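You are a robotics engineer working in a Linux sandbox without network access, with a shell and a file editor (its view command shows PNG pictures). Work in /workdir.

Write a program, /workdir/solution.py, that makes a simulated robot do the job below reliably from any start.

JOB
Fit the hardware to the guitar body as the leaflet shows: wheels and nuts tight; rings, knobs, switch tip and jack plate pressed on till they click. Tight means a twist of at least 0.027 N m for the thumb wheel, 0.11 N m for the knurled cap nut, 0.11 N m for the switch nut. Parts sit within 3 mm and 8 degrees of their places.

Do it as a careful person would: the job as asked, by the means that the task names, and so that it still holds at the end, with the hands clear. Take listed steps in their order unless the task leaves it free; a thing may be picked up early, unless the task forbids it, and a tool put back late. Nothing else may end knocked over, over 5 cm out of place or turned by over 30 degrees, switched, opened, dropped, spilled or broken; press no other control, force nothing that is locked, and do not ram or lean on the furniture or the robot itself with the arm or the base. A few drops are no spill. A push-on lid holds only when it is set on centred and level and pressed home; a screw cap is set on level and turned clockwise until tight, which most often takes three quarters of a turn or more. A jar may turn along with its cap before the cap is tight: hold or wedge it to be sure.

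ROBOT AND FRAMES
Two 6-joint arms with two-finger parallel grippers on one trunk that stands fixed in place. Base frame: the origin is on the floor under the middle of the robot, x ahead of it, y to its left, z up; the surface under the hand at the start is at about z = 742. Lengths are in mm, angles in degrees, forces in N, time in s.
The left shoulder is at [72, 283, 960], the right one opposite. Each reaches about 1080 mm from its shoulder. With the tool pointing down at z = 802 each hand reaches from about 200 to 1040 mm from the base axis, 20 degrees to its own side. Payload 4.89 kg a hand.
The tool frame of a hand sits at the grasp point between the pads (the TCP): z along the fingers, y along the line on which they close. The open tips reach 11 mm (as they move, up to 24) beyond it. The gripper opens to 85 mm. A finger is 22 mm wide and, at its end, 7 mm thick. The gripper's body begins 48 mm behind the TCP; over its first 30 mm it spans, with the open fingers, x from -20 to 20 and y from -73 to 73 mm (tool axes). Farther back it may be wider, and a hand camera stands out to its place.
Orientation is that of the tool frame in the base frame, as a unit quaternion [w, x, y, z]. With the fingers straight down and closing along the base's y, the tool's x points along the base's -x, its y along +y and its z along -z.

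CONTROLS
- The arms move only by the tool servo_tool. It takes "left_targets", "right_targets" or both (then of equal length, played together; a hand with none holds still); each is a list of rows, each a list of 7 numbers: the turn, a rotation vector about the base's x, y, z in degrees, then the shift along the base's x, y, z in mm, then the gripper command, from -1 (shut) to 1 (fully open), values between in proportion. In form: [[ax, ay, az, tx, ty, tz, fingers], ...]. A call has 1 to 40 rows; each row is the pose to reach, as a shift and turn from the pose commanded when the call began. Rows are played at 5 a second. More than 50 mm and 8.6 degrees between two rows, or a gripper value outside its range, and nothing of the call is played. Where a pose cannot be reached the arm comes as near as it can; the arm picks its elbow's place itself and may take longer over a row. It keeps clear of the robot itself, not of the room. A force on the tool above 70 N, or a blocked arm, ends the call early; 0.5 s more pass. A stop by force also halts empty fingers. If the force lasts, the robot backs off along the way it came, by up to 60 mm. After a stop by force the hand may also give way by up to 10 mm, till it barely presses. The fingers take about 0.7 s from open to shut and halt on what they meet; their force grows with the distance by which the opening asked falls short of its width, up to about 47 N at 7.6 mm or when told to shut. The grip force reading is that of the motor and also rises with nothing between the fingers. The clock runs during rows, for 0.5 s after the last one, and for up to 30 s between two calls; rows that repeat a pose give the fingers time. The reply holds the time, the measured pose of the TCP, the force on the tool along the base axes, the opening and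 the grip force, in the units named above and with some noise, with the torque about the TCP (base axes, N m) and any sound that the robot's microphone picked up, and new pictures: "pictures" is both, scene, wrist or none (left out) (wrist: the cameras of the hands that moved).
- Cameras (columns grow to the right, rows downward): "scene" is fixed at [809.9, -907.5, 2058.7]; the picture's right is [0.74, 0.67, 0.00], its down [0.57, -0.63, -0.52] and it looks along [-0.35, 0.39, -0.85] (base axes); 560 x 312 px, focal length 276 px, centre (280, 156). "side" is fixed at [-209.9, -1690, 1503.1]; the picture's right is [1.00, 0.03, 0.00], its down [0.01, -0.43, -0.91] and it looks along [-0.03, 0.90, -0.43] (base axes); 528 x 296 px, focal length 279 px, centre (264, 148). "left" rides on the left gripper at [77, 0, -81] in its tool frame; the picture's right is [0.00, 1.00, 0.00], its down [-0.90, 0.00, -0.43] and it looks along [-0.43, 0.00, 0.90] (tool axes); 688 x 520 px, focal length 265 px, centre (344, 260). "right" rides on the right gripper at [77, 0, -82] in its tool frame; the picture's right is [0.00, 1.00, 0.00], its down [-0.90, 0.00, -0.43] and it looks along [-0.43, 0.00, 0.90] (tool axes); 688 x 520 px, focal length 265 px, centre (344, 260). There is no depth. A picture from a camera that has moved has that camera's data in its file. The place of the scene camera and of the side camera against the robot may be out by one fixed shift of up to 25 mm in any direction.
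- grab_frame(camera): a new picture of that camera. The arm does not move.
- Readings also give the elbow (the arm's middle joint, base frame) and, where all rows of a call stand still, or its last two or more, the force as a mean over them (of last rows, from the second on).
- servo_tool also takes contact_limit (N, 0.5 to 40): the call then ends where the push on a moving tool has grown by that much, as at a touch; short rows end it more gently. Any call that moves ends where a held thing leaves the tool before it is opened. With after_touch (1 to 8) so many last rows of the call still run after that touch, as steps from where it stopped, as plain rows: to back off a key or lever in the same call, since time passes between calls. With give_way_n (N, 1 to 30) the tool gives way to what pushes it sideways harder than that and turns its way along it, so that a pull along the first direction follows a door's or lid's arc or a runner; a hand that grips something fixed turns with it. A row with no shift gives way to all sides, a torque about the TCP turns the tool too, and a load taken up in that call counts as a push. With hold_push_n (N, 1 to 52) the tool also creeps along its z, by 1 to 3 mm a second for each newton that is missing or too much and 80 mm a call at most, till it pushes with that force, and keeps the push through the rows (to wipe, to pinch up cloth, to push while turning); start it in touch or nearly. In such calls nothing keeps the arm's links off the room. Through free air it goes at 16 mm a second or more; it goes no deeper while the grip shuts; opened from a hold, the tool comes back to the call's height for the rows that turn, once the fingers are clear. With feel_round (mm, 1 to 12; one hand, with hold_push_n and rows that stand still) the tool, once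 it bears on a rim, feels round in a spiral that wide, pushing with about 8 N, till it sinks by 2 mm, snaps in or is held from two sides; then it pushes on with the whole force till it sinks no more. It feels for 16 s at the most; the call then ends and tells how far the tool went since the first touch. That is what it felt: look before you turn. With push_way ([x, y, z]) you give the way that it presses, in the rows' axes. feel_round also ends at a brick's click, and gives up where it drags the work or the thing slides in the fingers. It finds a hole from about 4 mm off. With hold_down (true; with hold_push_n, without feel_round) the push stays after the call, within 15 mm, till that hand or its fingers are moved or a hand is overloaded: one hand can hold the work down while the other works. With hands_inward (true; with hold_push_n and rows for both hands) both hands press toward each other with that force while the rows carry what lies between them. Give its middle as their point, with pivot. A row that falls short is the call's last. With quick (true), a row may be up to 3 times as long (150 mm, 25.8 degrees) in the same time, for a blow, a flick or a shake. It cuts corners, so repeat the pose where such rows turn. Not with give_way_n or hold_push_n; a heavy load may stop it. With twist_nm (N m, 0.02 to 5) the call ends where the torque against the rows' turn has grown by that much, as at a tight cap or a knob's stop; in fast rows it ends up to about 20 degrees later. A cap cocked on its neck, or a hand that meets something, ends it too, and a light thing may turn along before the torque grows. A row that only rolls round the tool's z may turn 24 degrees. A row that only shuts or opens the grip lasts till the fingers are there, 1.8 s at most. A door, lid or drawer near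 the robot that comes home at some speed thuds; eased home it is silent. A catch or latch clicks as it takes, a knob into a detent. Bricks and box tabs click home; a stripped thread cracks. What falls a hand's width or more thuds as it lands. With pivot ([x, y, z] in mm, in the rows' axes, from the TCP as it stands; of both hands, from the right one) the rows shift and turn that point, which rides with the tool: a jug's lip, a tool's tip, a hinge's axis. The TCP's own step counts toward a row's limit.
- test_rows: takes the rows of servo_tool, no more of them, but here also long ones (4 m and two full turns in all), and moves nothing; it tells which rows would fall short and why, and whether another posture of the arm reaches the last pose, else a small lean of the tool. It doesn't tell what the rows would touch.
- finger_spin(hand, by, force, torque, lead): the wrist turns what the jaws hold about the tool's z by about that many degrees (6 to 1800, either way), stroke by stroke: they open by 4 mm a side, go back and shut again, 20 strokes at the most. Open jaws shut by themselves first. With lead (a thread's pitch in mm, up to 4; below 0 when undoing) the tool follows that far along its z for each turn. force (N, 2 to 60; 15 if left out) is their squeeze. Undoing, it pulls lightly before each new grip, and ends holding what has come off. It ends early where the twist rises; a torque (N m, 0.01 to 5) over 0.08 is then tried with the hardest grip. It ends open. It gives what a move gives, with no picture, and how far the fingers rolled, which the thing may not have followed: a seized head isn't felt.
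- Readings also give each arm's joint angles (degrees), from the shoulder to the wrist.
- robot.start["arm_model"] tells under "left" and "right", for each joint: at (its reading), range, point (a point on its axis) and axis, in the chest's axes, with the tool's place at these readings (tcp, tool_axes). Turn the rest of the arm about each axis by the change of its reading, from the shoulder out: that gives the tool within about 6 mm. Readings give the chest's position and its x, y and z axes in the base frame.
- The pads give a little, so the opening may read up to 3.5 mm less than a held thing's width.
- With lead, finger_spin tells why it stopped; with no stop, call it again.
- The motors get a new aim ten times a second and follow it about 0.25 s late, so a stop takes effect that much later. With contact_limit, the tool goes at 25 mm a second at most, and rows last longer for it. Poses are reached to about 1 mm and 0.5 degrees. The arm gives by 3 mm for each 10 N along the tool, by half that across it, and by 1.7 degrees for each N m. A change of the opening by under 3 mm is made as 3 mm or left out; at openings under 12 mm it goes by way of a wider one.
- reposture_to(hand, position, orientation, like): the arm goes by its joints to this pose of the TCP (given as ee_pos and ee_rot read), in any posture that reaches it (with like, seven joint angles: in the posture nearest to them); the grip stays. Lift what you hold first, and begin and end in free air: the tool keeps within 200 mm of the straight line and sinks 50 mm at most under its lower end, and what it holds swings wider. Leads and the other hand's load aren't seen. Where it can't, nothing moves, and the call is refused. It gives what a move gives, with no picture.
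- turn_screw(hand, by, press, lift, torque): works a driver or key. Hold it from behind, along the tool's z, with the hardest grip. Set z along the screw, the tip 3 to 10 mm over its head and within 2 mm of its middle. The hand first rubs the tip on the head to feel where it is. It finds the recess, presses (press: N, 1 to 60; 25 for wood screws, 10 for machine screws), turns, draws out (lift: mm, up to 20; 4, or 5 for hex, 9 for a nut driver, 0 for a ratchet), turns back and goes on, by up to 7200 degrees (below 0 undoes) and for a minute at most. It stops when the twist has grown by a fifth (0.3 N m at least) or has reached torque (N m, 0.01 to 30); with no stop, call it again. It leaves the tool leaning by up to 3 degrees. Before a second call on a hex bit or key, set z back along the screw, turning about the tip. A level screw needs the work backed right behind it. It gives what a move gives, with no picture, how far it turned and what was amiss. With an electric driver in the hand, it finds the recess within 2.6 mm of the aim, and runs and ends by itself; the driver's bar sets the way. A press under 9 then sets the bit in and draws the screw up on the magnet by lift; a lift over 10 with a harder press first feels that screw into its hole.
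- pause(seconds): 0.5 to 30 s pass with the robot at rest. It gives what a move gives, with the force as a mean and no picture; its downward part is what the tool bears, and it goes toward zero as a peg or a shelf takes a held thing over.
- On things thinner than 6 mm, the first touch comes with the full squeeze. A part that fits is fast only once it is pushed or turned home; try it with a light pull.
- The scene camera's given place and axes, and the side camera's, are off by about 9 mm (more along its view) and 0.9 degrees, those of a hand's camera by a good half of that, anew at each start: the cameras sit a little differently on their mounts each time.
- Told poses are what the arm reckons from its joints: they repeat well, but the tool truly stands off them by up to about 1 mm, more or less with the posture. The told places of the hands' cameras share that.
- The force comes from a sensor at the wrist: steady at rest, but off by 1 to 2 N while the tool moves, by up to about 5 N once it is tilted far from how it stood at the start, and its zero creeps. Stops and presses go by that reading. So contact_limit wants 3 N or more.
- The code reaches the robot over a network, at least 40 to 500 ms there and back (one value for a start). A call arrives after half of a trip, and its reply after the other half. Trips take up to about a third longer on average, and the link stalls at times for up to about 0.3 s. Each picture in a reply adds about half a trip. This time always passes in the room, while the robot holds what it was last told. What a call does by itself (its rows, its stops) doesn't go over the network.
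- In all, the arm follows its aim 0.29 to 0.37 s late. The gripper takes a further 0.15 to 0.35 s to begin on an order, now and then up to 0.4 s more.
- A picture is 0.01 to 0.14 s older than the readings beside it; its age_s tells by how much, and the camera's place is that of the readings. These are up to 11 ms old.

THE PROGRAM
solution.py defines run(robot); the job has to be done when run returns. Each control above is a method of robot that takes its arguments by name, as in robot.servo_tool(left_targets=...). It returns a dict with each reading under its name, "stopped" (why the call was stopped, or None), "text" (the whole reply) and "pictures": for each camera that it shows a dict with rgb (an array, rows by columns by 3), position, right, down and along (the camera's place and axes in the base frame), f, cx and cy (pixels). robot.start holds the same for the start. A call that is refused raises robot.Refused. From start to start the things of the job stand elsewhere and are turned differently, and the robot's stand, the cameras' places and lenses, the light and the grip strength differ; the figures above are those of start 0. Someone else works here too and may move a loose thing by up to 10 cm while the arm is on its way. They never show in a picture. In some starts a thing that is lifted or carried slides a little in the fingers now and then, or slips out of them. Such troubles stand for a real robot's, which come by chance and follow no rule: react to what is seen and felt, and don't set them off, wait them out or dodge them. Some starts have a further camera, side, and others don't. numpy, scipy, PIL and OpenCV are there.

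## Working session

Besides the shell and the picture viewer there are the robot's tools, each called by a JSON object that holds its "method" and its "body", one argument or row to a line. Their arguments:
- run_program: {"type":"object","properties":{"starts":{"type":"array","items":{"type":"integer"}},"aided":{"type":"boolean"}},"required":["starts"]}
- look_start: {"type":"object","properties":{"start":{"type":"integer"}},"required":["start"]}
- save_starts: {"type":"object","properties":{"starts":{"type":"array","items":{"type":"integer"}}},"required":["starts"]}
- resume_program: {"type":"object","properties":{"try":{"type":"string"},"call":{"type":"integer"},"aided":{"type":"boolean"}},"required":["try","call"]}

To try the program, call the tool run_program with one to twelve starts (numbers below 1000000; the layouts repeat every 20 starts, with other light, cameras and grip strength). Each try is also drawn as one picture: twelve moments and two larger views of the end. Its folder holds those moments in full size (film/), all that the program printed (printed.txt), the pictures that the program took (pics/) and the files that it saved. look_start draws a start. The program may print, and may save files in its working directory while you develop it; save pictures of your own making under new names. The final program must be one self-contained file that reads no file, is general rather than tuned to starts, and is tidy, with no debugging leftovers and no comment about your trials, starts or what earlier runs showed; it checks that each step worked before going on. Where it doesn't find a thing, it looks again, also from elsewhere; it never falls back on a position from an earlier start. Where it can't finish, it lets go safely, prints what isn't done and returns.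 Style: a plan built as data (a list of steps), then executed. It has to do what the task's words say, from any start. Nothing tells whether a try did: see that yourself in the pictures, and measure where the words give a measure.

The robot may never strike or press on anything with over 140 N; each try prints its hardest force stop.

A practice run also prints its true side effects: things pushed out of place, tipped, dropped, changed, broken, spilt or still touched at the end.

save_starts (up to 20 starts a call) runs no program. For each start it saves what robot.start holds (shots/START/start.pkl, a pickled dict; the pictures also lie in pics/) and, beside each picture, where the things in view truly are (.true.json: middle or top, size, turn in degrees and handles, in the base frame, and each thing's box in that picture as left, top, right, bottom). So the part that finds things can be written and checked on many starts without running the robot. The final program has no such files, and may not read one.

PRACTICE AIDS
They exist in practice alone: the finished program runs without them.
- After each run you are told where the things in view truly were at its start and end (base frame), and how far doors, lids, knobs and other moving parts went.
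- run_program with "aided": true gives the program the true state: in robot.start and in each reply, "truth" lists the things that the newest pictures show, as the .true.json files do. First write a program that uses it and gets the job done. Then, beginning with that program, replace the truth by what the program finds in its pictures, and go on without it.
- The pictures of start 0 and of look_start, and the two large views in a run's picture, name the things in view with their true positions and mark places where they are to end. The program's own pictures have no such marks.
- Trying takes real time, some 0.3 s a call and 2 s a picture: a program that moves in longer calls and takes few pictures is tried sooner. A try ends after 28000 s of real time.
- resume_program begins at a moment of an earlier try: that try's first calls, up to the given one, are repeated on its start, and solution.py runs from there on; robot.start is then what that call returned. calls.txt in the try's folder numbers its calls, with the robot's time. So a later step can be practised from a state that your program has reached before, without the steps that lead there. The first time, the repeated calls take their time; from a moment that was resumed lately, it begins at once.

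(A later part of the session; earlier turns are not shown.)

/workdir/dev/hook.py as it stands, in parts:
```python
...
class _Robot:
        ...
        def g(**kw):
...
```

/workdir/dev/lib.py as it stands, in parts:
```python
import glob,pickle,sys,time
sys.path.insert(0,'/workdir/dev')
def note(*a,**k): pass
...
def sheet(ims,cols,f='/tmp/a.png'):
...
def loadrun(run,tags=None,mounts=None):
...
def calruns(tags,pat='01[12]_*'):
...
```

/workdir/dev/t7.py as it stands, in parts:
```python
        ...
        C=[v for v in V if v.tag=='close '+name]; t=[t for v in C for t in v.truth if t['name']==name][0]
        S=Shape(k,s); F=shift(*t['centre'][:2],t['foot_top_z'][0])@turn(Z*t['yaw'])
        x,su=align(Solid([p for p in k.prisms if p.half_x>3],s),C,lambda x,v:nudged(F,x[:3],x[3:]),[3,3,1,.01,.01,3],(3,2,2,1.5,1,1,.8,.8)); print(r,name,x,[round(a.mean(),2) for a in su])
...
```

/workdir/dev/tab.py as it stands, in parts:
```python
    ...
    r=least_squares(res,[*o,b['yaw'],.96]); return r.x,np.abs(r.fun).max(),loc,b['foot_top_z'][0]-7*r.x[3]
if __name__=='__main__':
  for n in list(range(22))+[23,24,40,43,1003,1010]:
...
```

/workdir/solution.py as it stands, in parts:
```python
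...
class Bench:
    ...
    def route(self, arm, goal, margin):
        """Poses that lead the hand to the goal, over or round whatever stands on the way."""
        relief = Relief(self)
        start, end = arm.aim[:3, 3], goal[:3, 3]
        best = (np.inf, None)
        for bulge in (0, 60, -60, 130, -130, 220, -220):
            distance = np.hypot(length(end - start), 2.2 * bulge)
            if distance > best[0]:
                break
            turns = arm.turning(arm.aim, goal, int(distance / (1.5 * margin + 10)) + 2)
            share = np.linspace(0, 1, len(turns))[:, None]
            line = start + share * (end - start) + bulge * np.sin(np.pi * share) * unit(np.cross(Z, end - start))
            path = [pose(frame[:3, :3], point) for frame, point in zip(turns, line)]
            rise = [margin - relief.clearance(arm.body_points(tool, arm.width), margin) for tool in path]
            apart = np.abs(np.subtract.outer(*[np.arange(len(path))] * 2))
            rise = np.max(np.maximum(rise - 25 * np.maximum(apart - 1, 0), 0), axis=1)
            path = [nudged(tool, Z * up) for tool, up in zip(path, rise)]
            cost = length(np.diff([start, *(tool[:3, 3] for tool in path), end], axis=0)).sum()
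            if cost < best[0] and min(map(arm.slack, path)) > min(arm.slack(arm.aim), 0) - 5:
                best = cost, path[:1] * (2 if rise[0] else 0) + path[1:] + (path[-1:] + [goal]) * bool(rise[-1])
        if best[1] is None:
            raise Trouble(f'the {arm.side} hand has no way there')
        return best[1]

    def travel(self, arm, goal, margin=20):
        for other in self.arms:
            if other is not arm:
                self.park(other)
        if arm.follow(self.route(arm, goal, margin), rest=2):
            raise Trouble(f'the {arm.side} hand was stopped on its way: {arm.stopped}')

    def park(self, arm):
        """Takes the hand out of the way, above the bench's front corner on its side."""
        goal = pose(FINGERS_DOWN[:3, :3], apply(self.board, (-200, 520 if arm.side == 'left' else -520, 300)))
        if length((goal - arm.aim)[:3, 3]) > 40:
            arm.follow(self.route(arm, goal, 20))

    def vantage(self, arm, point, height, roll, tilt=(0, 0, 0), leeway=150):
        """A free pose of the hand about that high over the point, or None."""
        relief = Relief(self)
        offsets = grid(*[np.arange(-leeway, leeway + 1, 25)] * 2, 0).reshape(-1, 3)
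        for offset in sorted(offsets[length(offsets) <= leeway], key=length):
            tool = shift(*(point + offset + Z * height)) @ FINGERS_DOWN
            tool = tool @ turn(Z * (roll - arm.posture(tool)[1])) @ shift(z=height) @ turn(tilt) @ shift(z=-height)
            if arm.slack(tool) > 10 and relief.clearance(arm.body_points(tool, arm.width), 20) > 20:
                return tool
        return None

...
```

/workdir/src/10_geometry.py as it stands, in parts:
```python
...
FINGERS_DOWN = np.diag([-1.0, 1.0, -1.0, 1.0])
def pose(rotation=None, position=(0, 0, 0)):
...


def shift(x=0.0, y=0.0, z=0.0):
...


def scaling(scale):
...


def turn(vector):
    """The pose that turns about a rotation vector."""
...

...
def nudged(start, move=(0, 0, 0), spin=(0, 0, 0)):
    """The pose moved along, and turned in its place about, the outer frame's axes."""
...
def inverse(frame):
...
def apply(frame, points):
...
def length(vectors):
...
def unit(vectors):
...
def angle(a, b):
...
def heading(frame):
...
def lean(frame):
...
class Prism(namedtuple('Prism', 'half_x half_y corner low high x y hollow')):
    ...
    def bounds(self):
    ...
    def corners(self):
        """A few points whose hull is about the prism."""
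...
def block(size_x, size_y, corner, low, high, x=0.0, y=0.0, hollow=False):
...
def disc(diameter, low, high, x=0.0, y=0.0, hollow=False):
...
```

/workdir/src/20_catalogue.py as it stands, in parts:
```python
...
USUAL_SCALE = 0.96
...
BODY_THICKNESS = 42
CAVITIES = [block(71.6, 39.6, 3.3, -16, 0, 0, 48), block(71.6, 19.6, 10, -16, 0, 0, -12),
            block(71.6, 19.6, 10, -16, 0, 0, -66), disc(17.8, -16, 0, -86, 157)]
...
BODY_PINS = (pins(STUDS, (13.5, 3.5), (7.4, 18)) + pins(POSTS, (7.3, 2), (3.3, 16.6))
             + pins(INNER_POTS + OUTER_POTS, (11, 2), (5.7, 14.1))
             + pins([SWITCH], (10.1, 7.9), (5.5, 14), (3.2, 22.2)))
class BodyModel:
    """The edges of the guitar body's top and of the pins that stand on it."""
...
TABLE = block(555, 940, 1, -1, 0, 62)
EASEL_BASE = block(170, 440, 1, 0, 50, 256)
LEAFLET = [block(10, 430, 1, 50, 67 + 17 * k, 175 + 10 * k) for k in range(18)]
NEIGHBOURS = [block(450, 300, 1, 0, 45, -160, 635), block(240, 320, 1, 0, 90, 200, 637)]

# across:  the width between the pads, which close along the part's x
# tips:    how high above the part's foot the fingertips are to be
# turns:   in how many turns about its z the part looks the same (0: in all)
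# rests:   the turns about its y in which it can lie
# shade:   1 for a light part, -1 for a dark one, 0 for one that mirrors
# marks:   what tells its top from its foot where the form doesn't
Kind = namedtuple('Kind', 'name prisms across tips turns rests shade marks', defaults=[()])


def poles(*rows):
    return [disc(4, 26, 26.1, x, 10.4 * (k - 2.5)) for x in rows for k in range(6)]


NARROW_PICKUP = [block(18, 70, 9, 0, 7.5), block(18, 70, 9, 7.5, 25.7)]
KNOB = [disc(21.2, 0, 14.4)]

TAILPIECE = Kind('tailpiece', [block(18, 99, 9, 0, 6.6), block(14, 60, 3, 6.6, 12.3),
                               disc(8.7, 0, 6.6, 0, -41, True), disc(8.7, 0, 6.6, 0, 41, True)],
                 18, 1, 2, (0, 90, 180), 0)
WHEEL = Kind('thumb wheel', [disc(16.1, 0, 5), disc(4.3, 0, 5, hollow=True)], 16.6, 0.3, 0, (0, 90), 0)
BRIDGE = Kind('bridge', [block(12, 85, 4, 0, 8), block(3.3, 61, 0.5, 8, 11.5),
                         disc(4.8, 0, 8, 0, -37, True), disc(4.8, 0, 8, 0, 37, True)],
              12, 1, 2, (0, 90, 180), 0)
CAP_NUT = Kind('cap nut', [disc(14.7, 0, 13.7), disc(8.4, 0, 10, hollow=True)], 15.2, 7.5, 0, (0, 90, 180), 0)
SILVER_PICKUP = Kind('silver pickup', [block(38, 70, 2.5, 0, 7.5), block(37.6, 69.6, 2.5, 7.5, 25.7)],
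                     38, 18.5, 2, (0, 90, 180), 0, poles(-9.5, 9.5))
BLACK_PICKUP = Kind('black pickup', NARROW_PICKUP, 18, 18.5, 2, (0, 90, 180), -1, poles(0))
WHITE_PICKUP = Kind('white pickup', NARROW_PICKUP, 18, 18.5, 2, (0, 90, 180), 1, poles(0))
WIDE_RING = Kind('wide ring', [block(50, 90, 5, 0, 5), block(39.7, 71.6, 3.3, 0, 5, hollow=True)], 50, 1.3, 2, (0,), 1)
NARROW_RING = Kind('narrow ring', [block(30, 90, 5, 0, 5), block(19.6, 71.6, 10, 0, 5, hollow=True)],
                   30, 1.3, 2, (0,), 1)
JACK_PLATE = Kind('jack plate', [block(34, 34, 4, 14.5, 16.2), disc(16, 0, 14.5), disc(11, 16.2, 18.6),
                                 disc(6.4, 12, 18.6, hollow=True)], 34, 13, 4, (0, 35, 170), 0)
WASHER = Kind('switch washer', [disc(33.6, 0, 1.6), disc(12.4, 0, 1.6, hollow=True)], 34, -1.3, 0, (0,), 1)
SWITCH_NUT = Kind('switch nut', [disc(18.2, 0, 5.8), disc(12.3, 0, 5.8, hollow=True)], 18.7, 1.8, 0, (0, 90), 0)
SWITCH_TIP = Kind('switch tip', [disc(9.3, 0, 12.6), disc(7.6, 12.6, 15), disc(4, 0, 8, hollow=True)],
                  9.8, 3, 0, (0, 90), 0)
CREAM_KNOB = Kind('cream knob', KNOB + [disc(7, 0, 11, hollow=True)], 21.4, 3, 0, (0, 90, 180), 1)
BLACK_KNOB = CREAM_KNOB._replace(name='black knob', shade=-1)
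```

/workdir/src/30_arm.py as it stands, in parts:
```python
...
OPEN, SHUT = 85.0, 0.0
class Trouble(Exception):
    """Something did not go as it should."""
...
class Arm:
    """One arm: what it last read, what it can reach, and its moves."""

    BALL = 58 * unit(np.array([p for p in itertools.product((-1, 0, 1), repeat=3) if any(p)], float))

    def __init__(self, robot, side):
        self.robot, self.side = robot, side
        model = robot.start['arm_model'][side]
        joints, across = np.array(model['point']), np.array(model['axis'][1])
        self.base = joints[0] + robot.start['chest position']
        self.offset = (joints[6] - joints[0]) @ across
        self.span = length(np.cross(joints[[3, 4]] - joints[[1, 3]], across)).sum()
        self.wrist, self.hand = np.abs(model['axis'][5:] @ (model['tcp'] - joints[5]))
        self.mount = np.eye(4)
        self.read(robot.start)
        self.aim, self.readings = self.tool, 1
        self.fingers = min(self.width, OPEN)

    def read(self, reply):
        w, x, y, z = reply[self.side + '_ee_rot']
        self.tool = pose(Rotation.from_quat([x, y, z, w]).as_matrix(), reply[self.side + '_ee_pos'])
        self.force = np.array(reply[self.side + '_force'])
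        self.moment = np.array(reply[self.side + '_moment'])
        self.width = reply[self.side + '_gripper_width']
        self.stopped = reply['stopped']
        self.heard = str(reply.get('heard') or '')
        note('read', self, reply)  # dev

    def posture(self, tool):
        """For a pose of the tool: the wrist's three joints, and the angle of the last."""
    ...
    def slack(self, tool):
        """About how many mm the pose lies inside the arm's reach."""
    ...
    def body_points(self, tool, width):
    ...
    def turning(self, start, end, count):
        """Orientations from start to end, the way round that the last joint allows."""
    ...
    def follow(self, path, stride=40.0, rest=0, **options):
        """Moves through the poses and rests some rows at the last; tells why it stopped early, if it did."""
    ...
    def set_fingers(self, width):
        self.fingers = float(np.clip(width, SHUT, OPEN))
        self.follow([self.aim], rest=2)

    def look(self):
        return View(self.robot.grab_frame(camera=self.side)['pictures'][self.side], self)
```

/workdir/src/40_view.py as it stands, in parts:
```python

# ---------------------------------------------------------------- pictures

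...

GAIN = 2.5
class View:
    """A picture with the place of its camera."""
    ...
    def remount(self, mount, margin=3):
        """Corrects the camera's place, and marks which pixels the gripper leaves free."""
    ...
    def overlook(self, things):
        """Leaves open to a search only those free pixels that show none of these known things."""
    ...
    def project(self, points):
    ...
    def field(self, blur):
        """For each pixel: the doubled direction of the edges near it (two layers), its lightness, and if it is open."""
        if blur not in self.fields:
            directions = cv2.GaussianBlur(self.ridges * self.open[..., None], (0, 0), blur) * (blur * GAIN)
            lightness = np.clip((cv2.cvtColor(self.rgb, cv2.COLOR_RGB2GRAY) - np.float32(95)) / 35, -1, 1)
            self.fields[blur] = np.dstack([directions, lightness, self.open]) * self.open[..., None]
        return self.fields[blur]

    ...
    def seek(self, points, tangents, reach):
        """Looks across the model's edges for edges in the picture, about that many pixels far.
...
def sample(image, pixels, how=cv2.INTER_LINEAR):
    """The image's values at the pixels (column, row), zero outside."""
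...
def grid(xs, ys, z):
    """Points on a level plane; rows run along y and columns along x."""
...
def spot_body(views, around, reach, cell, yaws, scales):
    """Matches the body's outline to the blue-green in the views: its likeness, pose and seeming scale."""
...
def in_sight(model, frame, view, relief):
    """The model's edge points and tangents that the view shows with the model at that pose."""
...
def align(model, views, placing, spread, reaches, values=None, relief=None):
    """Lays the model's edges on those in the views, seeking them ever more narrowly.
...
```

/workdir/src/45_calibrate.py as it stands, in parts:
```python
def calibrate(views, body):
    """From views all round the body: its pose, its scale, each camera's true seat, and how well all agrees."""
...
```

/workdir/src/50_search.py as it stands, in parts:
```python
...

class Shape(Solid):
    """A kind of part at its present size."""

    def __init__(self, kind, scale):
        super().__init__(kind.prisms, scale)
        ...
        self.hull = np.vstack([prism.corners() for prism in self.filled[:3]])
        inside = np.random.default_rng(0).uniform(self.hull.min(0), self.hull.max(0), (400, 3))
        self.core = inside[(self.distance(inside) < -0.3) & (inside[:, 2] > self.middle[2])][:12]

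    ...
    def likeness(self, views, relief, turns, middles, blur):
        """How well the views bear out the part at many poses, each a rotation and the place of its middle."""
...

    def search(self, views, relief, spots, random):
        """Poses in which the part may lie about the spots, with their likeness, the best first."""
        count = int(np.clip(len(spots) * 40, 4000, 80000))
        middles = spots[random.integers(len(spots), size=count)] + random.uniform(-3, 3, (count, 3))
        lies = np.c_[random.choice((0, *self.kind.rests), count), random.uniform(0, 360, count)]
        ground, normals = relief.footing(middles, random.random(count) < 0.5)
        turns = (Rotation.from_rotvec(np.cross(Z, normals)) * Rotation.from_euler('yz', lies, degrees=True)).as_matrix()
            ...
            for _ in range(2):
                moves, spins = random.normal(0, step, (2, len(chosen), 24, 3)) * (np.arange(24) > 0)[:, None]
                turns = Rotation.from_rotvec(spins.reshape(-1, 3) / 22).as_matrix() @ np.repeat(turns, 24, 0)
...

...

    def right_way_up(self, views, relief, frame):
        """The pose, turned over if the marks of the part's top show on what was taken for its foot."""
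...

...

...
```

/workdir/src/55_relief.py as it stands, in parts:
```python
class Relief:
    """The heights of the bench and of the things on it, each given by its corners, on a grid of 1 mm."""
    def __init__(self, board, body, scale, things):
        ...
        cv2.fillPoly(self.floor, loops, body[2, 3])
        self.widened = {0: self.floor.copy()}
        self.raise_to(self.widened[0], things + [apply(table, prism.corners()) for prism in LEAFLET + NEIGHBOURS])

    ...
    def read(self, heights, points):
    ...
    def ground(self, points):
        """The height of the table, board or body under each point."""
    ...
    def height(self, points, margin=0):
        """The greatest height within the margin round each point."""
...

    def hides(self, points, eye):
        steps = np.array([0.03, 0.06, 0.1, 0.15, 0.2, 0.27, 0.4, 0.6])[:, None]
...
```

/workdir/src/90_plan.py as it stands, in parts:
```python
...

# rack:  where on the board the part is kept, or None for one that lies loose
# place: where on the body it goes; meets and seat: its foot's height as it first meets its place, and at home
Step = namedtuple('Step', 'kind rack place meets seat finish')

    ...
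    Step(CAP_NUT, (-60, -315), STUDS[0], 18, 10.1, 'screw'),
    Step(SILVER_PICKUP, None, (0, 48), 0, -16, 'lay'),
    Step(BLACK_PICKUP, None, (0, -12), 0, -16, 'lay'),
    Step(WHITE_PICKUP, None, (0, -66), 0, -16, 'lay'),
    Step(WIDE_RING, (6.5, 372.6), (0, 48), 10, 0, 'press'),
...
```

```bash
cd /workdir && python3 - <<'EOF'
import re
def sub(f, a, b, n=1):
    s=open(f).read(); assert a in s, (f,a); open(f,'w').write(s.replace(a,b) if n==0 else s.replace(a,b,n))
f='src/40_view.py'
sub(f,"GAIN = 2.5\n","")
sub(f,"(blur * GAIN)","(3.8 * blur)")
sub(f,"""        if blur not in self.fields:
            directions""","""        if blur not in self.fields:
            self.fields.clear()
            directions""")
f='src/30_arm.py'
sub(f,"""        self.mount = np.eye(4)
        self.read""","""        self.mount = np.eye(4)
        self.part, self.hold, self.heard = None, None, ''
        self.read""")
sub(f,"self.heard = str(reply.get('heard') or '')","self.heard += str(reply.get('heard') or '')")
sub(f,'''"""One arm: what it last read, what it can reach, and its moves."""''','''"""One arm: what it last read, what it can reach, its moves, and the part it holds with its pose in the hand."""''')
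sub(f,"""        self.follow([self.aim], rest=2)

""","""        self.follow([self.aim], rest=2)

    def push_down(self, force, **options):
        self.follow([self.aim], rest=7, hold_push_n=force, push_way=[0, 0, -1], **options)

    def spin(self, by, torque, lead):
        \"\"\"Turns what is between the jaws clockwise; tells how far, and whether the twist rose to the torque.\"\"\"
        reply = self.robot.finger_spin(hand=self.side, by=by, force=18, torque=torque, lead=lead)
        self.read(reply)
        self.aim, self.readings, self.fingers = self.tool, 1, self.width
        return reply.get('fingers rolled', 0), 'twist' in (self.stopped or '')

""")
f='src/55_relief.py'
sub(f,"""        self.widened = {0""","""        self.above_parts = body[2, 3] + 35
        self.widened = {0""")
sub(f,"""    def hides(self""","""    def room(self, points, margin):
        \"\"\"How far the points could sink and keep the margin; from tall things they keep a wider one.\"\"\"
        high = points[:, 2] > self.above_parts
        wider = self.height(points, 20 if margin > 1 else 8)
        return np.min(points[:, 2] - np.where(high, wider, self.height(points, margin)))

    def hides(self""")
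sub('src/20_catalogue.py',"block(10, 430,","block(10, 440,")
EOF
cat > src/60_bench.py <<'EOF'


# ---------------------------------------------------------------- the bench

RACK_HEIGHT = 7


class Part:
    """A part of the plan: its pose if that is known, where it was last seen, and whether it is fitted."""

    def __init__(self, step, shape):
        self.step, self.shape, self.name = step, shape, step.kind.name
        self.pose, self.last_seen, self.fitted = None, None, False

    def put(self, frame):
        self.pose, self.last_seen = frame, apply(frame, self.shape.middle)


class Bench:
    """What is known of the bench, and the hands' ways over it."""

    def __init__(self, robot):
        self.robot = robot
        self.arms = [Arm(robot, side) for side in ('right', 'left')]
        self.workers, self.parts = [], []
        self.scale, self.body, self.board = USUAL_SCALE, None, None

    def set_body(self, body, scale):
        """Takes the body, as it lies at the start, for the measure of the whole bench."""
        self.body, self.scale = body, scale
        self.board = shift(*body[:3, 3]) @ turn(Z * heading(body)) @ shift(-0.4, 4 * scale, -BODY_THICKNESS * scale)

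    def rack(self, step):
        return self.board @ shift(*self.scale * np.array([*step.home, RACK_HEIGHT]))

    def place(self, step, height):
        """The pose of the step's part over its place on the body, with its foot at that height."""
        return self.body @ shift(*self.scale * np.array([*step.place, height])) @ turn(90 * Z)

    def things(self, without=None):
        """The corners of the pins, the racks and the parts whose poses are known."""
        solids = [(self.body @ scaling(self.scale), pin) for pin in BODY_PINS]
        for part in self.parts:
            solids.append((self.rack(part.step) @ scaling(self.scale), part.step.kind.rack))
            if part.pose is not None and part is not without:
                solids.append((part.pose, part.shape.filled))
        return [apply(frame, prism.corners()) for frame, prisms in solids for prism in prisms]

    def relief(self, without=None):
        return Relief(self.board, self.body, self.scale, self.things(without))

    def pitfalls(self, points):
        """How many of the points lie over a cavity or the table's edge, where a part that slipped would be lost."""
        on_body, on_table = (apply(inverse(frame), points) * (1, 1, 0) - Z for frame in (self.body, self.board))
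        over_cavity = np.min([cavity.distance(on_body / self.scale) for cavity in CAVITIES], axis=0) < 22
        over_edge = np.any(np.abs(on_table[:, :2] - (TABLE.x, 0)) > (TABLE.half_x - 35, TABLE.half_y - 35), axis=1)
        return np.sum(over_cavity | over_edge)

    def route(self, arm, goal, margin):
        """Poses that lead the hand to the goal, over or round whatever stands on the way."""
        relief = self.relief()
        start, end = arm.aim[:3, 3], goal[:3, 3]
        load = apply(arm.hold, arm.part.shape.points) if arm.part else np.empty((0, 3))
        width = max(arm.width, arm.fingers)
        best = (np.inf, None)
        for bulge in (0, 50, -50, 100, -100, 160, -160, 240, -240):
            distance = np.hypot(length(end - start), 2.2 * bulge)
            if distance > best[0]:
                break
            turns = arm.turning(arm.aim, goal, int(distance / (1.5 * margin + 6)) + 1)
            share = np.linspace(0, 1, len(turns))[:, None]
            line = start + share * (end - start) + bulge * np.sin(np.pi * share) * unit(np.cross(Z, end - start))
            path = [pose(frame[:3, :3], point) for frame, point in zip(turns, line)]
            rise = [margin - relief.room(np.vstack([arm.body_points(tool, width), apply(tool, load)]), margin)
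                    for tool in path]
            apart = np.abs(np.subtract.outer(*[np.arange(len(path))] * 2))
            rise = np.max(np.maximum(rise - 25 * np.maximum(apart - 1, 0), 0), axis=1)
            path = [nudged(tool, Z * up) for tool, up in zip(path, rise)]
            cost = length(np.diff([start, *(tool[:3, 3] for tool in path), end], axis=0)).sum()
            cost += 50 * self.pitfalls(line) if arm.part else 0
            if cost < best[0] and min(map(arm.slack, path)) > min(arm.slack(arm.aim), 0) - 5:
                best = cost, path[:1] * (2 if rise[0] else 0) + path[1:] + (path[-1:] + [goal]) * bool(rise[-1])
        if best[1] is None:
            raise Trouble(f'the {arm.side} hand has no way there')
        return best[1]

    def travel(self, arm, goal, margin=20):
        for other in self.arms:
            if other is not arm:
                self.park(other)
        if arm.follow(self.route(arm, goal, margin), 20 if arm.part else 40, rest=2):
            raise Trouble(f'the {arm.side} hand was stopped on its way: {arm.stopped}')

    def park(self, arm):
        """Takes the hand out of the way, above the bench's front corner on its side."""
        goal = pose(FINGERS_DOWN[:3, :3], apply(self.board, (-200, 520 if arm.side == 'left' else -520, 300)))
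        if length((goal - arm.aim)[:3, 3]) > 40:
            arm.follow(self.route(arm, goal, 20))

    def vantage(self, arm, point, height, roll, tilt=0, leeway=150):
        """A free pose of the hand about that high over the point, or None."""
        relief = self.relief()
        offsets = grid(*[np.arange(-leeway, leeway + 1, 25)] * 2, 0).reshape(-1, 3)
        for offset in sorted(offsets[length(offsets) <= leeway], key=length):
            tool = shift(*(point + offset + Z * height)) @ FINGERS_DOWN
            tool = tool @ turn(Z * (roll - arm.posture(tool)[1])) @ shift(z=height) @ turn(X * tilt) @ shift(z=-height)
            if arm.slack(tool) > 10 and relief.room(arm.body_points(tool, OPEN), 20) > 20:
                return tool
        return None

    def views(self, arm, point, stances):
        """Pictures of the point from those stances, each a height, a roll and perhaps a tilt, that the arm reaches."""
        views = []
        for stance in stances:
            tool = self.vantage(arm, point, *stance)
            if tool is not None:
                arm.fingers = OPEN
                self.travel(arm, tool)
                views.append(arm.look())
        return views

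    def nearest_worker(self, point):
        return min(self.workers, key=lambda arm: length(point - arm.base))
EOF
cat > src/65_locate.py <<'EOF'


# ---------------------------------------------------------------- looking for the body and the parts

BODY_STANCES = [(90, -135), (70, -45), (90, 0, 28), (90, 0, -28), (90, 45), (70, 135)]

# Where on the board the hand goes to look a zone over, and its roll there.
SIDE_ZONE = [(-110, 270, 0), (-110, 410, 0), (60, 340, 0), (210, 410, 0), (210, 310, -60)]
MIDDLE_ZONE = [(-150, 0, 0), (-130, 150, -45), (0, 200, -90), (110, 180, -120), (90, 30, -150)]
ZONES = [np.multiply(zone, (1, side, side)) for zone in (SIDE_ZONE, MIDDLE_ZONE) for side in (1, -1)]

SURE, LIKELY, FAINT = 0.5, 0.4, 0.25


def find_body(bench):
    """Finds the guitar body, and on it corrects the places of the hands' cameras."""
    arms = {arm.side: arm for arm in bench.arms}
    views = [View(picture, arms.get(name)) for name, picture in bench.robot.start['pictures'].items() if name != 'side']
    for _ in range(3):
        bench.set_body(spot_body(views, (400, 0, 797), 1000, 7, range(0, 360, 5), [USUAL_SCALE])[1], USUAL_SCALE)
        views = []
        for arm in bench.arms:
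            overview = bench.views(arm, apply(bench.body, (30, 0, 0)), [(190, 0)])
            if overview and not views:
                overview[0].remount(arm.mount, 30)
                bench.set_body(spot_body_again(bench, overview, np.arange(0.86, 1.1, 0.03)), USUAL_SCALE)
            if overview:
                views += overview + bench.views(arm, apply(bench.body, (-30, 40, 0)), BODY_STANCES)
        if views:
            body, scale, mounts, support = calibrate(views, bench.body)
            if support > 0.35:
                bench.set_body(body, scale)
                for side, mount in mounts.items():
                    arms[side].mount = mount
                    bench.workers.append(arms[side])
                return
        views = views[:1] + [View(bench.robot.grab_frame(camera='scene')['pictures']['scene'])]
    raise Trouble('the guitar body was not found')


def spot_body_again(bench, views, scales):
    return spot_body(views, bench.body[:3, 3], 260, 3, heading(bench.body) + np.arange(-12, 13, 1.5), scales)[1]


def follow_body(bench, views):
    """Corrects the body's pose, since it slides easily, and with it those of the parts on it."""
    model, relief = BodyModel(bench.scale), bench.relief()
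    guess = bench.body
    for reaches in ((3, 2, 2, 1.5, 1, 0.8), (7, 7, 5, 4, 3, 2, 1.5, 1, 0.8)):
        values, supports = align(model, views, lambda values, view: nudged(guess, values[:3], values[3:]),
                                 (3, 3, 0.3, 0.05, 0.05, 2), reaches, relief=relief)
        note('body', values, np.concatenate(supports).mean())  # dev
        if np.concatenate(supports).mean() > 0.35:
            bench.body = nudged(guess, values[:3], values[3:])
            for part in bench.parts:
                if part.fitted:
                    part.put(bench.place(part.step, part.step.seat))
            return
        guess, relief = spot_body_again(bench, views, [bench.scale]), None
    raise Trouble('the guitar body is not where it was')


def inspect(bench, arm, part, roll):
    """Looks closely at where the part should be, and corrects its pose; tells whether it is there."""
    views = bench.views(arm, part.last_seen, [(60, roll - np.copysign(90, roll)), (60, roll)])
    relief, shape = bench.relief(part), part.shape
    for view in views:
        view.overlook(bench.things(part)[:0])
    frame = shape.polish(views, relief, part.pose)
    score = shape.score(views, relief, frame)
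    note('inspect', part, score, part.pose, frame, views)  # dev
    if score > LIKELY and length((frame - part.pose)[:3, 3]) < 4:
        part.put(frame)
        return True
    part.pose = None
    return False


def hunt(bench, part):
    """Looks for a part, first round where it was last seen and then all over the bench."""
    x, y, _ = apply(inverse(bench.board), part.last_seen)
    zones = sorted(ZONES, key=lambda zone: length(zone[:, :2].mean(0) - (x, y)))
    for good in (SURE, LIKELY):
        for zone in [np.array([(x, y, roll) for roll in (-110, 0, 110)])] * part.was_seen + zones:
            comb(bench, zone, good)
            if part.pose is not None:
                return
    raise Trouble(f'the {part.name} was not found')


def comb(bench, zone, good):
    """Looks a zone over for all missing parts, and examines what may be one."""
    views, stations = [], apply(bench.board, zone * (1, 1, 0))
    for station, roll in zip(stations, zone[:, 2]):
        views += bench.views(bench.nearest_worker(station), station, [(140, roll)])
    leads = find_leads(bench, views, stations)
    del views
    for _, part, point in leads:
        known = [other.last_seen for other in bench.parts if other.pose is not None]
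        if part.pose is None and length(np.array(known) - point).min() > 12:
            examine(bench, point, good)


def find_leads(bench, views, stations):
    """Where round the stations the views hint at a missing part, the strongest hint first."""
    relief = bench.relief()
    spots = apply(bench.board, grid(*(np.arange(*TABLE.bounds[:, k], 4) for k in (0, 1)), 0).reshape(-1, 3))
    spots = spots[(length(spots[:, None] - stations).min(1) < 150) & (relief.height(spots) < relief.above_parts)]
    spots[:, 2] = relief.ground(spots) + 8
    activity, seen = 0, 0.3
    for view in views:
        view.overlook(bench.things())
        pixels = view.project(spots)
        shown = sample(view.free, pixels) & ~relief.hides(spots, view.eye)
        activity += shown * sample(cv2.GaussianBlur(length(view.ridges) ** 2 * view.open, (0, 0), 10), pixels)
        seen += shown
    spots = spots[activity / seen >= np.percentile(activity / seen, 60)]
    leads = [(score, part, apply(frame, part.shape.middle)) for part in bench.parts if part.pose is None
             for score, frame in part.shape.search(views, relief, spots)[:4] if score > FAINT]
    note('leads', [(round(s, 2), p.name, apply(inverse(bench.board), q).round()) for s, p, q in leads])  # dev
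    return sorted(leads, key=lambda lead: -lead[0])


def examine(bench, point, good):
    """Looks closely at the point, and notes which missing part lies there, if one does."""
    views = bench.views(bench.nearest_worker(point), point, [(65, -110), (65, 0), (65, 110)])
    relief, finds = bench.relief(), []
    for view in views:
        view.overlook(bench.things())
    for part in bench.parts:
        if part.pose is None:
            spots = point + RANDOM.normal(0, 6, (150, 3))
            for _, frame in part.shape.search(views, relief, spots)[:3]:
                frame = part.shape.polish(views, relief, frame)
                frame, marks = part.shape.right_way_up(views, relief, frame)
                finds.append((part.shape.score(views, relief, frame) + marks, part, frame))
    score, part, frame = max(finds, key=lambda find: find[0])
    note('examine', part, score, frame, frame, views)  # dev
    note('  others', [(round(s, 2), p.name, round(lean(f))) for s, p, f in finds])  # dev
    if score > good:
        part.put(frame)
EOF
```

```text
(no output)
```

```bash
cd /workdir && wc -l src/*.py && grep -n "push_down\|def spin\|self.heard" src/30_arm.py && grep -n "def room" src/55_relief.py && grep -n "3.8" src/40_view.py && tail -5 src/65_locate.py
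```

```text
  205 src/10_geometry.py
  105 src/20_catalogue.py
  148 src/30_arm.py
  162 src/40_view.py
   35 src/45_calibrate.py
  103 src/50_search.py
   58 src/55_relief.py
  123 src/60_bench.py
  141 src/65_locate.py
   30 src/90_plan.py
 1110 total
54:        self.part, self.hold, self.heard = None, None, ''
66:        self.heard += str(reply.get('heard') or '')
137:    def push_down(self, force, **options):
140:    def spin(self, by, torque, lead):
50:    def room(self, points, margin):
54:            directions = cv2.GaussianBlur(self.ridges * self.open[..., None], (0, 0), blur) * (3.8 * blur)
    score, part, frame = max(finds, key=lambda find: find[0])
    note('examine', part, score, frame, frame, views)  # dev
    note('  others', [(round(s, 2), p.name, round(lean(f))) for s, p, f in finds])  # dev
    if score > good:
        part.put(frame)
```

```bash
cd /workdir && cat > /tmp/j.py <<'EOF'
import sys; sys.path.insert(0,'dev')
from lib import *
import re
for f in sorted(glob.glob('runs/01[12]_*/cal.pkl')):
    body,s,m=pickle.load(open(f,'rb')); B=shift(*body[:3,3])@turn(Z*heading(body))@shift(-.4,4*s,-42*s)
    for l in open(f.replace('cal.pkl','log.txt')):
        if 'thing' in l and 'jack' in l:
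            t=eval(l[l.index('{'):]); print(f.split('/')[1][9:],(apply(inverse(B),t['centre'])/s).round(),round(t['yaw']-heading(B)),t['tilt'],(np.array(t['foot_top_z'])-B[2,3]).round(1))
EOF
python3 /tmp/j.py
```

```text
3 [ -20. -455.   -4.] -41 0 [-12.9   5.1]
5 [ 131. -333.    9.] 168 0 [-0.1 17.9]
100 [ 185. -314.   -4.] 51 0 [-12.8   5.2]
101 [  82. -445.   -4.] 39 0 [-13.6   5.4]
102 [ -64. -446.   -4.] -136 0 [-11.9   5.1]
103 [ -19. -454.   -4.] -41 0 [-12.6   5.4]
104 [ 136. -437.   -4.] 134 0 [-13.1   4.9]
105 [ 132. -333.    9.] 168 0 [-0.1 17.9]
106 [-122. -449.   -5.] -76 0 [-13.7   4.3]
107 [  55. -443.   -4.] -7 0 [-13.5   5.5]
108 [ 117. -338.   10.] -109 0 [ 0.4 18.4]
109 [ -36. -473.   -4.] 42 0 [-12.7   5.3]
111 [  39. -471.   -5.] -172 0 [-13.3   4.7]
```

```bash
cd /workdir && cat > /tmp/j.py <<'EOF'
import sys; sys.path.insert(0,'dev')
from lib import *
V=[v for v in loadrun('012_start110',('survey','rack')) if v.arm.side=='right']
print([(v.name,v.tag) for v in V]); print({t['name'] for v in V for t in v.truth})
sheet([V[2].rgb[:400],V[3].rgb[:400]],2)
EOF
python3 /tmp/j.py
```

```text
[('v011', 'survey'), ('v012', 'survey'), ('v013', 'survey'), ('v014', 'survey'), ('v015', 'survey'), ('v016', 'rack'), ('v017', 'rack'), ('v018', 'rack'), ('v019', 'rack')]
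{'thumb wheel', 'black knob', 'guitar bridge', 'narrow pickup ring', 'switch washer', 'wide silver pickup', 'tailpiece', 'knurled cap nut', 'cream knob', 'black pickup', 'wide pickup ring', 'white pickup'}
```

View /tmp/a.png

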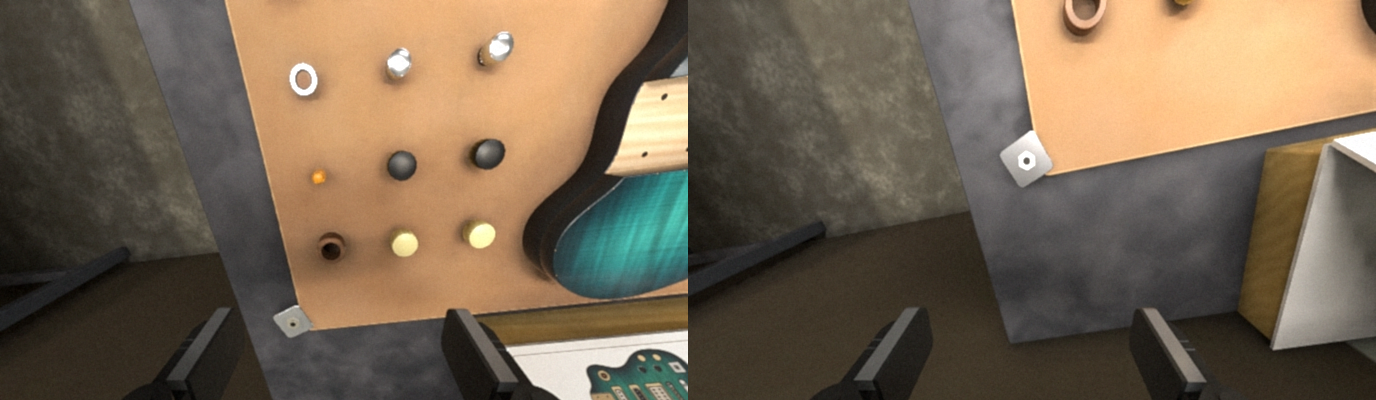

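```bash
cd /workdir && cat > dev/ed.py <<'EOF'
def sub(f, a, b, n=1):
    f='/workdir/'+(f if '/' in f else [g for g in __import__('glob').glob('src/*.py',root_dir='/workdir') if g.startswith('src/'+f)][0])
    s=open(f).read(); assert a in s, (f,a); open(f,'w').write(s.replace(a,b) if n==0 else s.replace(a,b,n))
def cut(f, a, z, b):
    """replace from the start of a up to (not including) z; z=None: to the end"""
    f='/workdir/'+(f if '/' in f else [g for g in __import__('glob').glob('src/*.py',root_dir='/workdir') if g.startswith('src/'+f)][0])
    s=open(f).read(); i=s.index(a); j=len(s) if z is None else s.index(z,i+1); open(f,'w').write(s[:i]+b+s[j:])
EOF
python3 - <<'EOF'
import sys; sys.path.insert(0,'dev')
from ed import *
cut('20','# across:  the width',None,'''# across:  the width between the pads, which close along the part's x
# tips:    how high above the part's foot the fingertips are to be
# turns:   in how many turns about its z the part looks the same (0: in all)
# rests:   the turns about its y in which it can lie
# shade:   1 for a light part, -1 for a dark one, 0 for one that mirrors
# rack:    what it is kept on, from the part's foot
# marks:   what tells its top from its foot where the form doesn't
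Kind = namedtuple('Kind', 'name prisms across tips turns rests shade rack marks', defaults=[(), ()])


def poles(*rows):
    return [disc(4, 26, 26.1, x, 10.4 * (k - 2.5)) for x in rows for k in range(6)]


def rails(width, apart):
    return [block(width, 6, 1, -7, 0, 0, y) for y in (-apart / 2, apart / 2)]


def peg(foot, pin, height):
    return [disc(foot, -7, 0), disc(pin, 0, height)]


NARROW_PICKUP = [block(18, 70, 9, 0, 7.5), block(18, 70, 9, 7.5, 25.7)]

TAILPIECE = Kind('tailpiece', [block(18, 99, 9, 0, 6.6), block(14, 60, 3, 6.6, 12.3),
                               disc(8.7, 0, 6.6, 0, -41, True), disc(8.7, 0, 6.6, 0, 41, True)],
                 18, 1, 2, (0, 90, 180), 0, rails(26, 44))
WHEEL = Kind('thumb wheel', [disc(16.1, 0, 5), disc(4.3, 0, 5, hollow=True)], 16.6, 0.3, 0, (0, 90), 0, peg(10, 3.3, 4))
BRIDGE = Kind('bridge', [block(12, 85, 4, 0, 8), block(3.3, 61, 0.5, 8, 11.5),
                         disc(4.8, 0, 8, 0, -37, True), disc(4.8, 0, 8, 0, 37, True)],
              12, 1, 2, (0, 90, 140), 0, rails(20, 44))
CAP_NUT = Kind('cap nut', [disc(14.7, 0, 13.7), disc(8.4, 0, 10, hollow=True)],
               15.2, 7.5, 0, (0, 90, 180), 0, peg(12, 7, 8))
SILVER_PICKUP = Kind('silver pickup', [block(38, 70, 2.5, 0, 7.5), block(37.6, 69.6, 2.5, 7.5, 25.7)],
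                     38, 18.5, 2, (0, 90, 180), 0, marks=poles(-9.5, 9.5))
BLACK_PICKUP = Kind('black pickup', NARROW_PICKUP, 18, 18.5, 2, (0, 90, 180), -1, marks=poles(0))
WHITE_PICKUP = BLACK_PICKUP._replace(name='white pickup', shade=1)
WIDE_RING = Kind('wide ring', [block(50, 90, 5, 0, 5), block(39.7, 71.6, 3.3, 0, 5, hollow=True)],
                 50, 1.3, 2, (0,), 1, rails(58, 80))
NARROW_RING = Kind('narrow ring', [block(30, 90, 5, 0, 5), block(19.6, 71.6, 10, 0, 5, hollow=True)],
                   30, 1.3, 2, (0,), 1, rails(38, 80))
JACK_PLATE = Kind('jack plate', [block(34, 34, 4, 14.5, 16.2), disc(16, 0, 14.5), disc(11, 16.2, 18.6),
                                 disc(6.4, 12, 18.6, hollow=True)], 34, 13, 4, (0, 58, 168), 0, [disc(25.6, -1.5, 14.5)])
WASHER = Kind('switch washer', [disc(33.6, 0, 1.6), disc(12.4, 0, 1.6, hollow=True)],
              34, -1.3, 0, (0,), 1, peg(24, 11, 5))
SWITCH_NUT = Kind('switch nut', [disc(18.2, 0, 5.8), disc(12.3, 0, 5.8, hollow=True)],
                  18.7, 1.8, 0, (0, 90), 0, peg(15, 11, 5))
SWITCH_TIP = Kind('switch tip', [disc(9.3, 0, 12.6), disc(7.6, 12.6, 15), disc(4, 0, 8, hollow=True)],
                  9.8, 3, 0, (0, 90), 0, peg(8, 3, 6))
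CREAM_KNOB = Kind('cream knob', [disc(21.2, 0, 14.4), disc(7, 0, 11, hollow=True)],
                  21.4, 3, 0, (0, 90, 180), 1, peg(14, 5.7, 8))
BLACK_KNOB = CREAM_KNOB._replace(name='black knob', shade=-1)
''')
sub('60',"RACK_HEIGHT = 7\n\n\n","")
sub('60',"""    def rack(self, step):
        return self.board @ shift(*self.scale * np.array([*step.home, RACK_HEIGHT]))
""","""    def home(self, step):
        \"\"\"The pose of the step's part where it is kept.\"\"\"
        return self.board @ shift(*self.scale * np.array([*step.home, -min([0] + [p.low for p in step.kind.rack])]))
""")
sub('60',"self.rack(part.step)","self.home(part.step)")
sub('60',"""    def __init__(self, step, shape):
        self.step, self.shape, self.name = step, shape, step.kind.name
        self.pose, self.last_seen, self.fitted = None, None, False
""","""    def __init__(self, step, shape, home):
        self.step, self.shape, self.name = step, shape, step.kind.name
        self.put(home)
        self.pose, self.fitted = home if step.kind.rack else None, False
""")
sub('65',"""    for view in views:
        view.overlook(bench.things(part)[:0])
""","")
sub('65',"def hunt(bench, part):","def hunt(bench, part, nearby=True):")
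sub('65',"part.was_seen","nearby")
sub('50',"class Shape(Solid):","RANDOM = np.random.default_rng(0)\n\n\nclass Shape(Solid):")
sub('50',"np.random.default_rng(0).uniform","RANDOM.uniform")
sub('50',"spots, random)","spots)")
sub('50',"random.integers","RANDOM.integers"); sub('50'," random.uniform"," RANDOM.uniform",0); sub('50',"random.choice","RANDOM.choice"); sub('50',"random.random","RANDOM.random"); sub('50',"random.normal","RANDOM.normal")
cut('50','    def right_way_up',None,'''    def score(self, views, relief, frame):
        middle = apply(frame, self.middle)
        return self.likeness(views, relief, frame[None, :3, :3], middle[None], 1)[0]

    def moved(self, frame, move=(0, 0, 0), spin=(0, 0, 0)):
        """The pose moved, and turned about the part's middle."""
        return nudged(frame @ shift(*self.middle), move, spin) @ shift(*-self.middle)

    def polish(self, views, relief, frame):
        """The nearest pose that fits the views' edges; it is level, or on its side, if it is nearly so."""
        for tilt, reaches in ((6, (3, 2, 2, 1.5, 1, 1)), (0.01, (1.5, 1, 0.8))):
            values, _ = align(self, views, lambda values, view: self.moved(frame, values[:3], values[3:]),
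                              (2, 2, 2, tilt, tilt, 4), reaches, relief=relief)
            frame = self.moved(frame, values[:3], values[3:])
            askew = lean(frame) - 90 * round(lean(frame) / 90)
            if abs(np.radians(askew)) * self.radius > 2:
                break
            frame = self.moved(frame, spin=askew * unit(np.cross(frame[:3, 2], Z)))
        return frame

    def right_way_up(self, views, relief, frame):
        """How clearly the marks of the part's top show, and the pose, turned over if they show on its foot."""
        def evidence(frame):
            facing = [view for view in views if angle(view.eye - apply(frame, self.marks.middle), frame[:3, 2]) < 75]
            sights = [in_sight(self.marks, frame, view, relief) for view in facing]
            supports = [view.seek(apply(frame, points), tangents @ frame[:3, :3].T, 1)[3]
                        for view, (points, tangents) in zip(facing, sights)]
            return sum(np.sum(support - 0.25) for support in supports) / (sum(map(len, supports)) + 20)

        if not self.marks:
            return 0, frame
        both = frame, self.moved(frame, spin=180 * frame[:3, 1])
        return max(((evidence(frame), frame) for frame in both), key=lambda way: way[0])
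''')
sub('65',"""                frame, marks = part.shape.right_way_up(views, relief, frame)
                finds.append((part.shape.score(views, relief, frame) + marks, part, frame))""","""                marks, frame = part.shape.right_way_up(views, relief, frame)
                finds.append((part.shape.score(views, relief, frame) + 0.3 * marks, part, frame))""")
sub('90',"# rack:  where on the board the part is kept, or None for one that lies loose","# home:  where on the board the part is kept")
sub('90',"'kind rack place","'kind home place")
sub('90',"SILVER_PICKUP, None","SILVER_PICKUP, (6, 250)"); sub('90',"BLACK_PICKUP, None","BLACK_PICKUP, (75, 250)"); sub('90',"WHITE_PICKUP, None","WHITE_PICKUP, (135, 250)")
EOF
cat > dev/t9.py <<'EOF'
import lib; from lib import *
N={}
def nt(k,*a): N[k]=a
lib.note=nt
class FB(Bench):
    def __init__(s,body,sc):
        s.set_body(body,sc); sh={st.kind.name:Shape(st.kind,sc) for st in PLAN}; s.parts=[Part(st,sh[st.kind.name],s.home(st)) for st in PLAN]
    def views(s,*a): return s.V
    def nearest_worker(s,p): return None
if __name__=='__main__':
  RS={}
  for r,body,s,V in calruns(('rack','close')):
    b=FB(body,s); out=r[9:]
    for p in b.parts:
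        if p.pose is None: continue
        W=[v for v in V if v.tag=='rack' and sample(v.free,v.project(p.last_seen[None]))[0] and length((v.eye-p.last_seen)[:2])<150]
        if len(W)<2: continue
        R=b.relief(p); F=p.shape.polish(W,R,p.pose); RS.setdefault((p.name,p.step.home),[]).append([p.shape.score(W,R,F),*(inverse(p.pose)@F)[:3,3],heading(inverse(p.pose)@F),lean(F)])
    b.parts[12].pose=None
    for name in ('wide silver pickup','white pickup','black pickup','jack plate'):
        b.V=[v for v in V if v.tag=='close '+name]; t=[t for v in b.V for t in v.truth if t['name']==name]
        if not t: continue
        c=np.array(t[0]['centre']); examine(b,c,9); p,q,F=N['examine'][:3]
        alt=max(x[0] for x in N['  others'][0] if x[1]!=p.name)
        out+=f" |{p.name[:3]} {q:.2f}/{alt:.2f} e{length(apply(F,p.shape.middle)-c):.0f},{lean(F)-t[0]['tilt']:.0f}"
        for v in b.V: v.fields={}
    print(out.replace('0.','.'),flush=True)
  for k,a in RS.items(): a=np.array(a); print(k,len(a),'min %.2f'%a[:,0].min(),a.mean(0),a.std(0)[1:5])
EOF
time python3 dev/t9.py
```

```text
3 |sil .73/.43 e0,0 |whi .73/.58 e0,0 |bla .64/.45 e1,0
5 |sil .76/.36 e1,1 |bla .86/.58 e3,0 |jac .73/.21 e0,0
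100 |sil .83/.50 e1,-0 |whi .84/.51 e1,0 |bla .61/.56 e1,0 |jac .69/.21 e1,0
101 |sil .68/.40 e1,0 |whi .82/.50 e1,-0 |bla .61/.43 e1,0 |jac .70/.24 e1,0
102 |sil .80/.45 e1,0 |whi .85/.52 e1,0 |bla .81/.51 e1,0 |jac .71/.21 e0,0
103 |sil .79/.46 e1,0 |whi .83/.59 e1,0 |bla .78/.52 e1,0 |jac .70/.26 e1,0
104 |sil .75/.45 e1,0 |whi .92/.63 e0,0 |bla .58/.40 e1,0 |jac .70/.24 e1,0
105 |sil .82/.55 e0,-2 |whi .89/.67 e1,0 |bla .83/.56 e1,0 |jac .71/.18 e1,0
106 |sil .73/.41 e1,0 |whi .83/.51 e1,0 |bla .81/.64 e1,0 |jac .71/.27 e1,0
107 |sil .78/.41 e1,0 |whi .88/.63 e1,-1 |bla .86/.59 e1,0 |jac .71/.42 e1,0
108 |sil .80/.51 e0,0 |whi .92/.65 e1,0 |bla .69/.50 e1,0 |jac .71/.20 e1,0
109 |sil .75/.47 e1,0 |whi .49/.38 e1,0 |bla .67/.52 e1,0 |jac .70/.23 e1,0
110 |sil .72/.37 e1,0 |whi .56/.40 e2,-6 |bla .66/.48 e0,0
111 |sil .73/.42 e1,0 |whi .89/.62 e1,0 |bla .77/.65 e1,0 |jac .70/.21 e1,0
('tailpiece', (-117.4, 310)) 14 min 0.50 [ 0.55  0.48 -0.09 -0.13 -0.12  1.87] [0.64 0.28 0.34 0.11]
('thumb wheel', (-125, -250)) 14 min 0.68 [ 0.72  0.2   0.25  0.19 -0.03  0.  ] [0.55 0.32 0.29 0.05]
('thumb wheel', (-125, -315)) 14 min 0.71 [0.75 0.06 0.3  0.35 0.04 0.  ] [0.63 0.38 0.22 0.07]
('bridge', (-65.4, 310)) 14 min 0.43 [ 0.55  0.25 -0.25 -0.19  0.06  2.35] [0.38 0.23 0.81 0.38]
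('cap nut', (-60, -250)) 14 min 0.49 [0.6  0.11 0.27 0.1  0.02 0.  ] [0.72 0.36 0.31 0.09]
('cap nut', (-60, -315)) 14 min 0.58 [ 0.63  0.1   0.31  0.2  -0.04  0.  ] [0.63 0.4  0.22 0.28]
('wide ring', (6.5, 372.6)) 14 min 0.65 [ 0.77  0.02  0.05  0.14 -0.02  0.  ] [0.5  0.37 0.27 0.04]
('narrow ring', (75.3, 372.6)) 14 min 0.62 [ 0.69  0.51  0.   -0.13  0.03  1.73] [0.62 0.42 0.26 0.11]
('narrow ring', (135.3, 372.6)) 11 min 0.57 [ 0.66  0.31 -0.03  0.27 -0.02  0.  ] [0.48 0.46 0.2  0.08]
('switch washer', (-125, -380)) 14 min 0.84 [0.86 0.04 0.31 0.52 0.01 0.  ] [0.6  0.39 0.22 0.02]
('switch nut', (-60, -380)) 14 min 0.70 [ 0.73 -0.01  0.32  0.44  0.01  0.  ] [0.66 0.39 0.26 0.08]
('switch tip', (5, -380)) 9 min 0.52 [0.58 0.21 0.34 0.1  0.01 0.  ] [0.74 0.37 0.17 0.01]
('black knob', (5, -250)) 13 min 0.63 [ 0.7  -0.04  0.33  0.05 -0.    0.  ] [0.69 0.34 0.36 0.02]
('cream knob', (70, -315)) 2 min 0.61 [ 0.62  0.59  0.43  0.52 -0.03  0.  ] [0.54 0.24 0.07 0.  ]
('black knob', (5, -315)) 3 min 0.67 [ 0.7   1.15  0.34 -0.14 -0.03  0.  ] [0.66 0.2  0.51 0.03]
real	2m6.914s
user	3m21.341s
sys	0m1.735s
```

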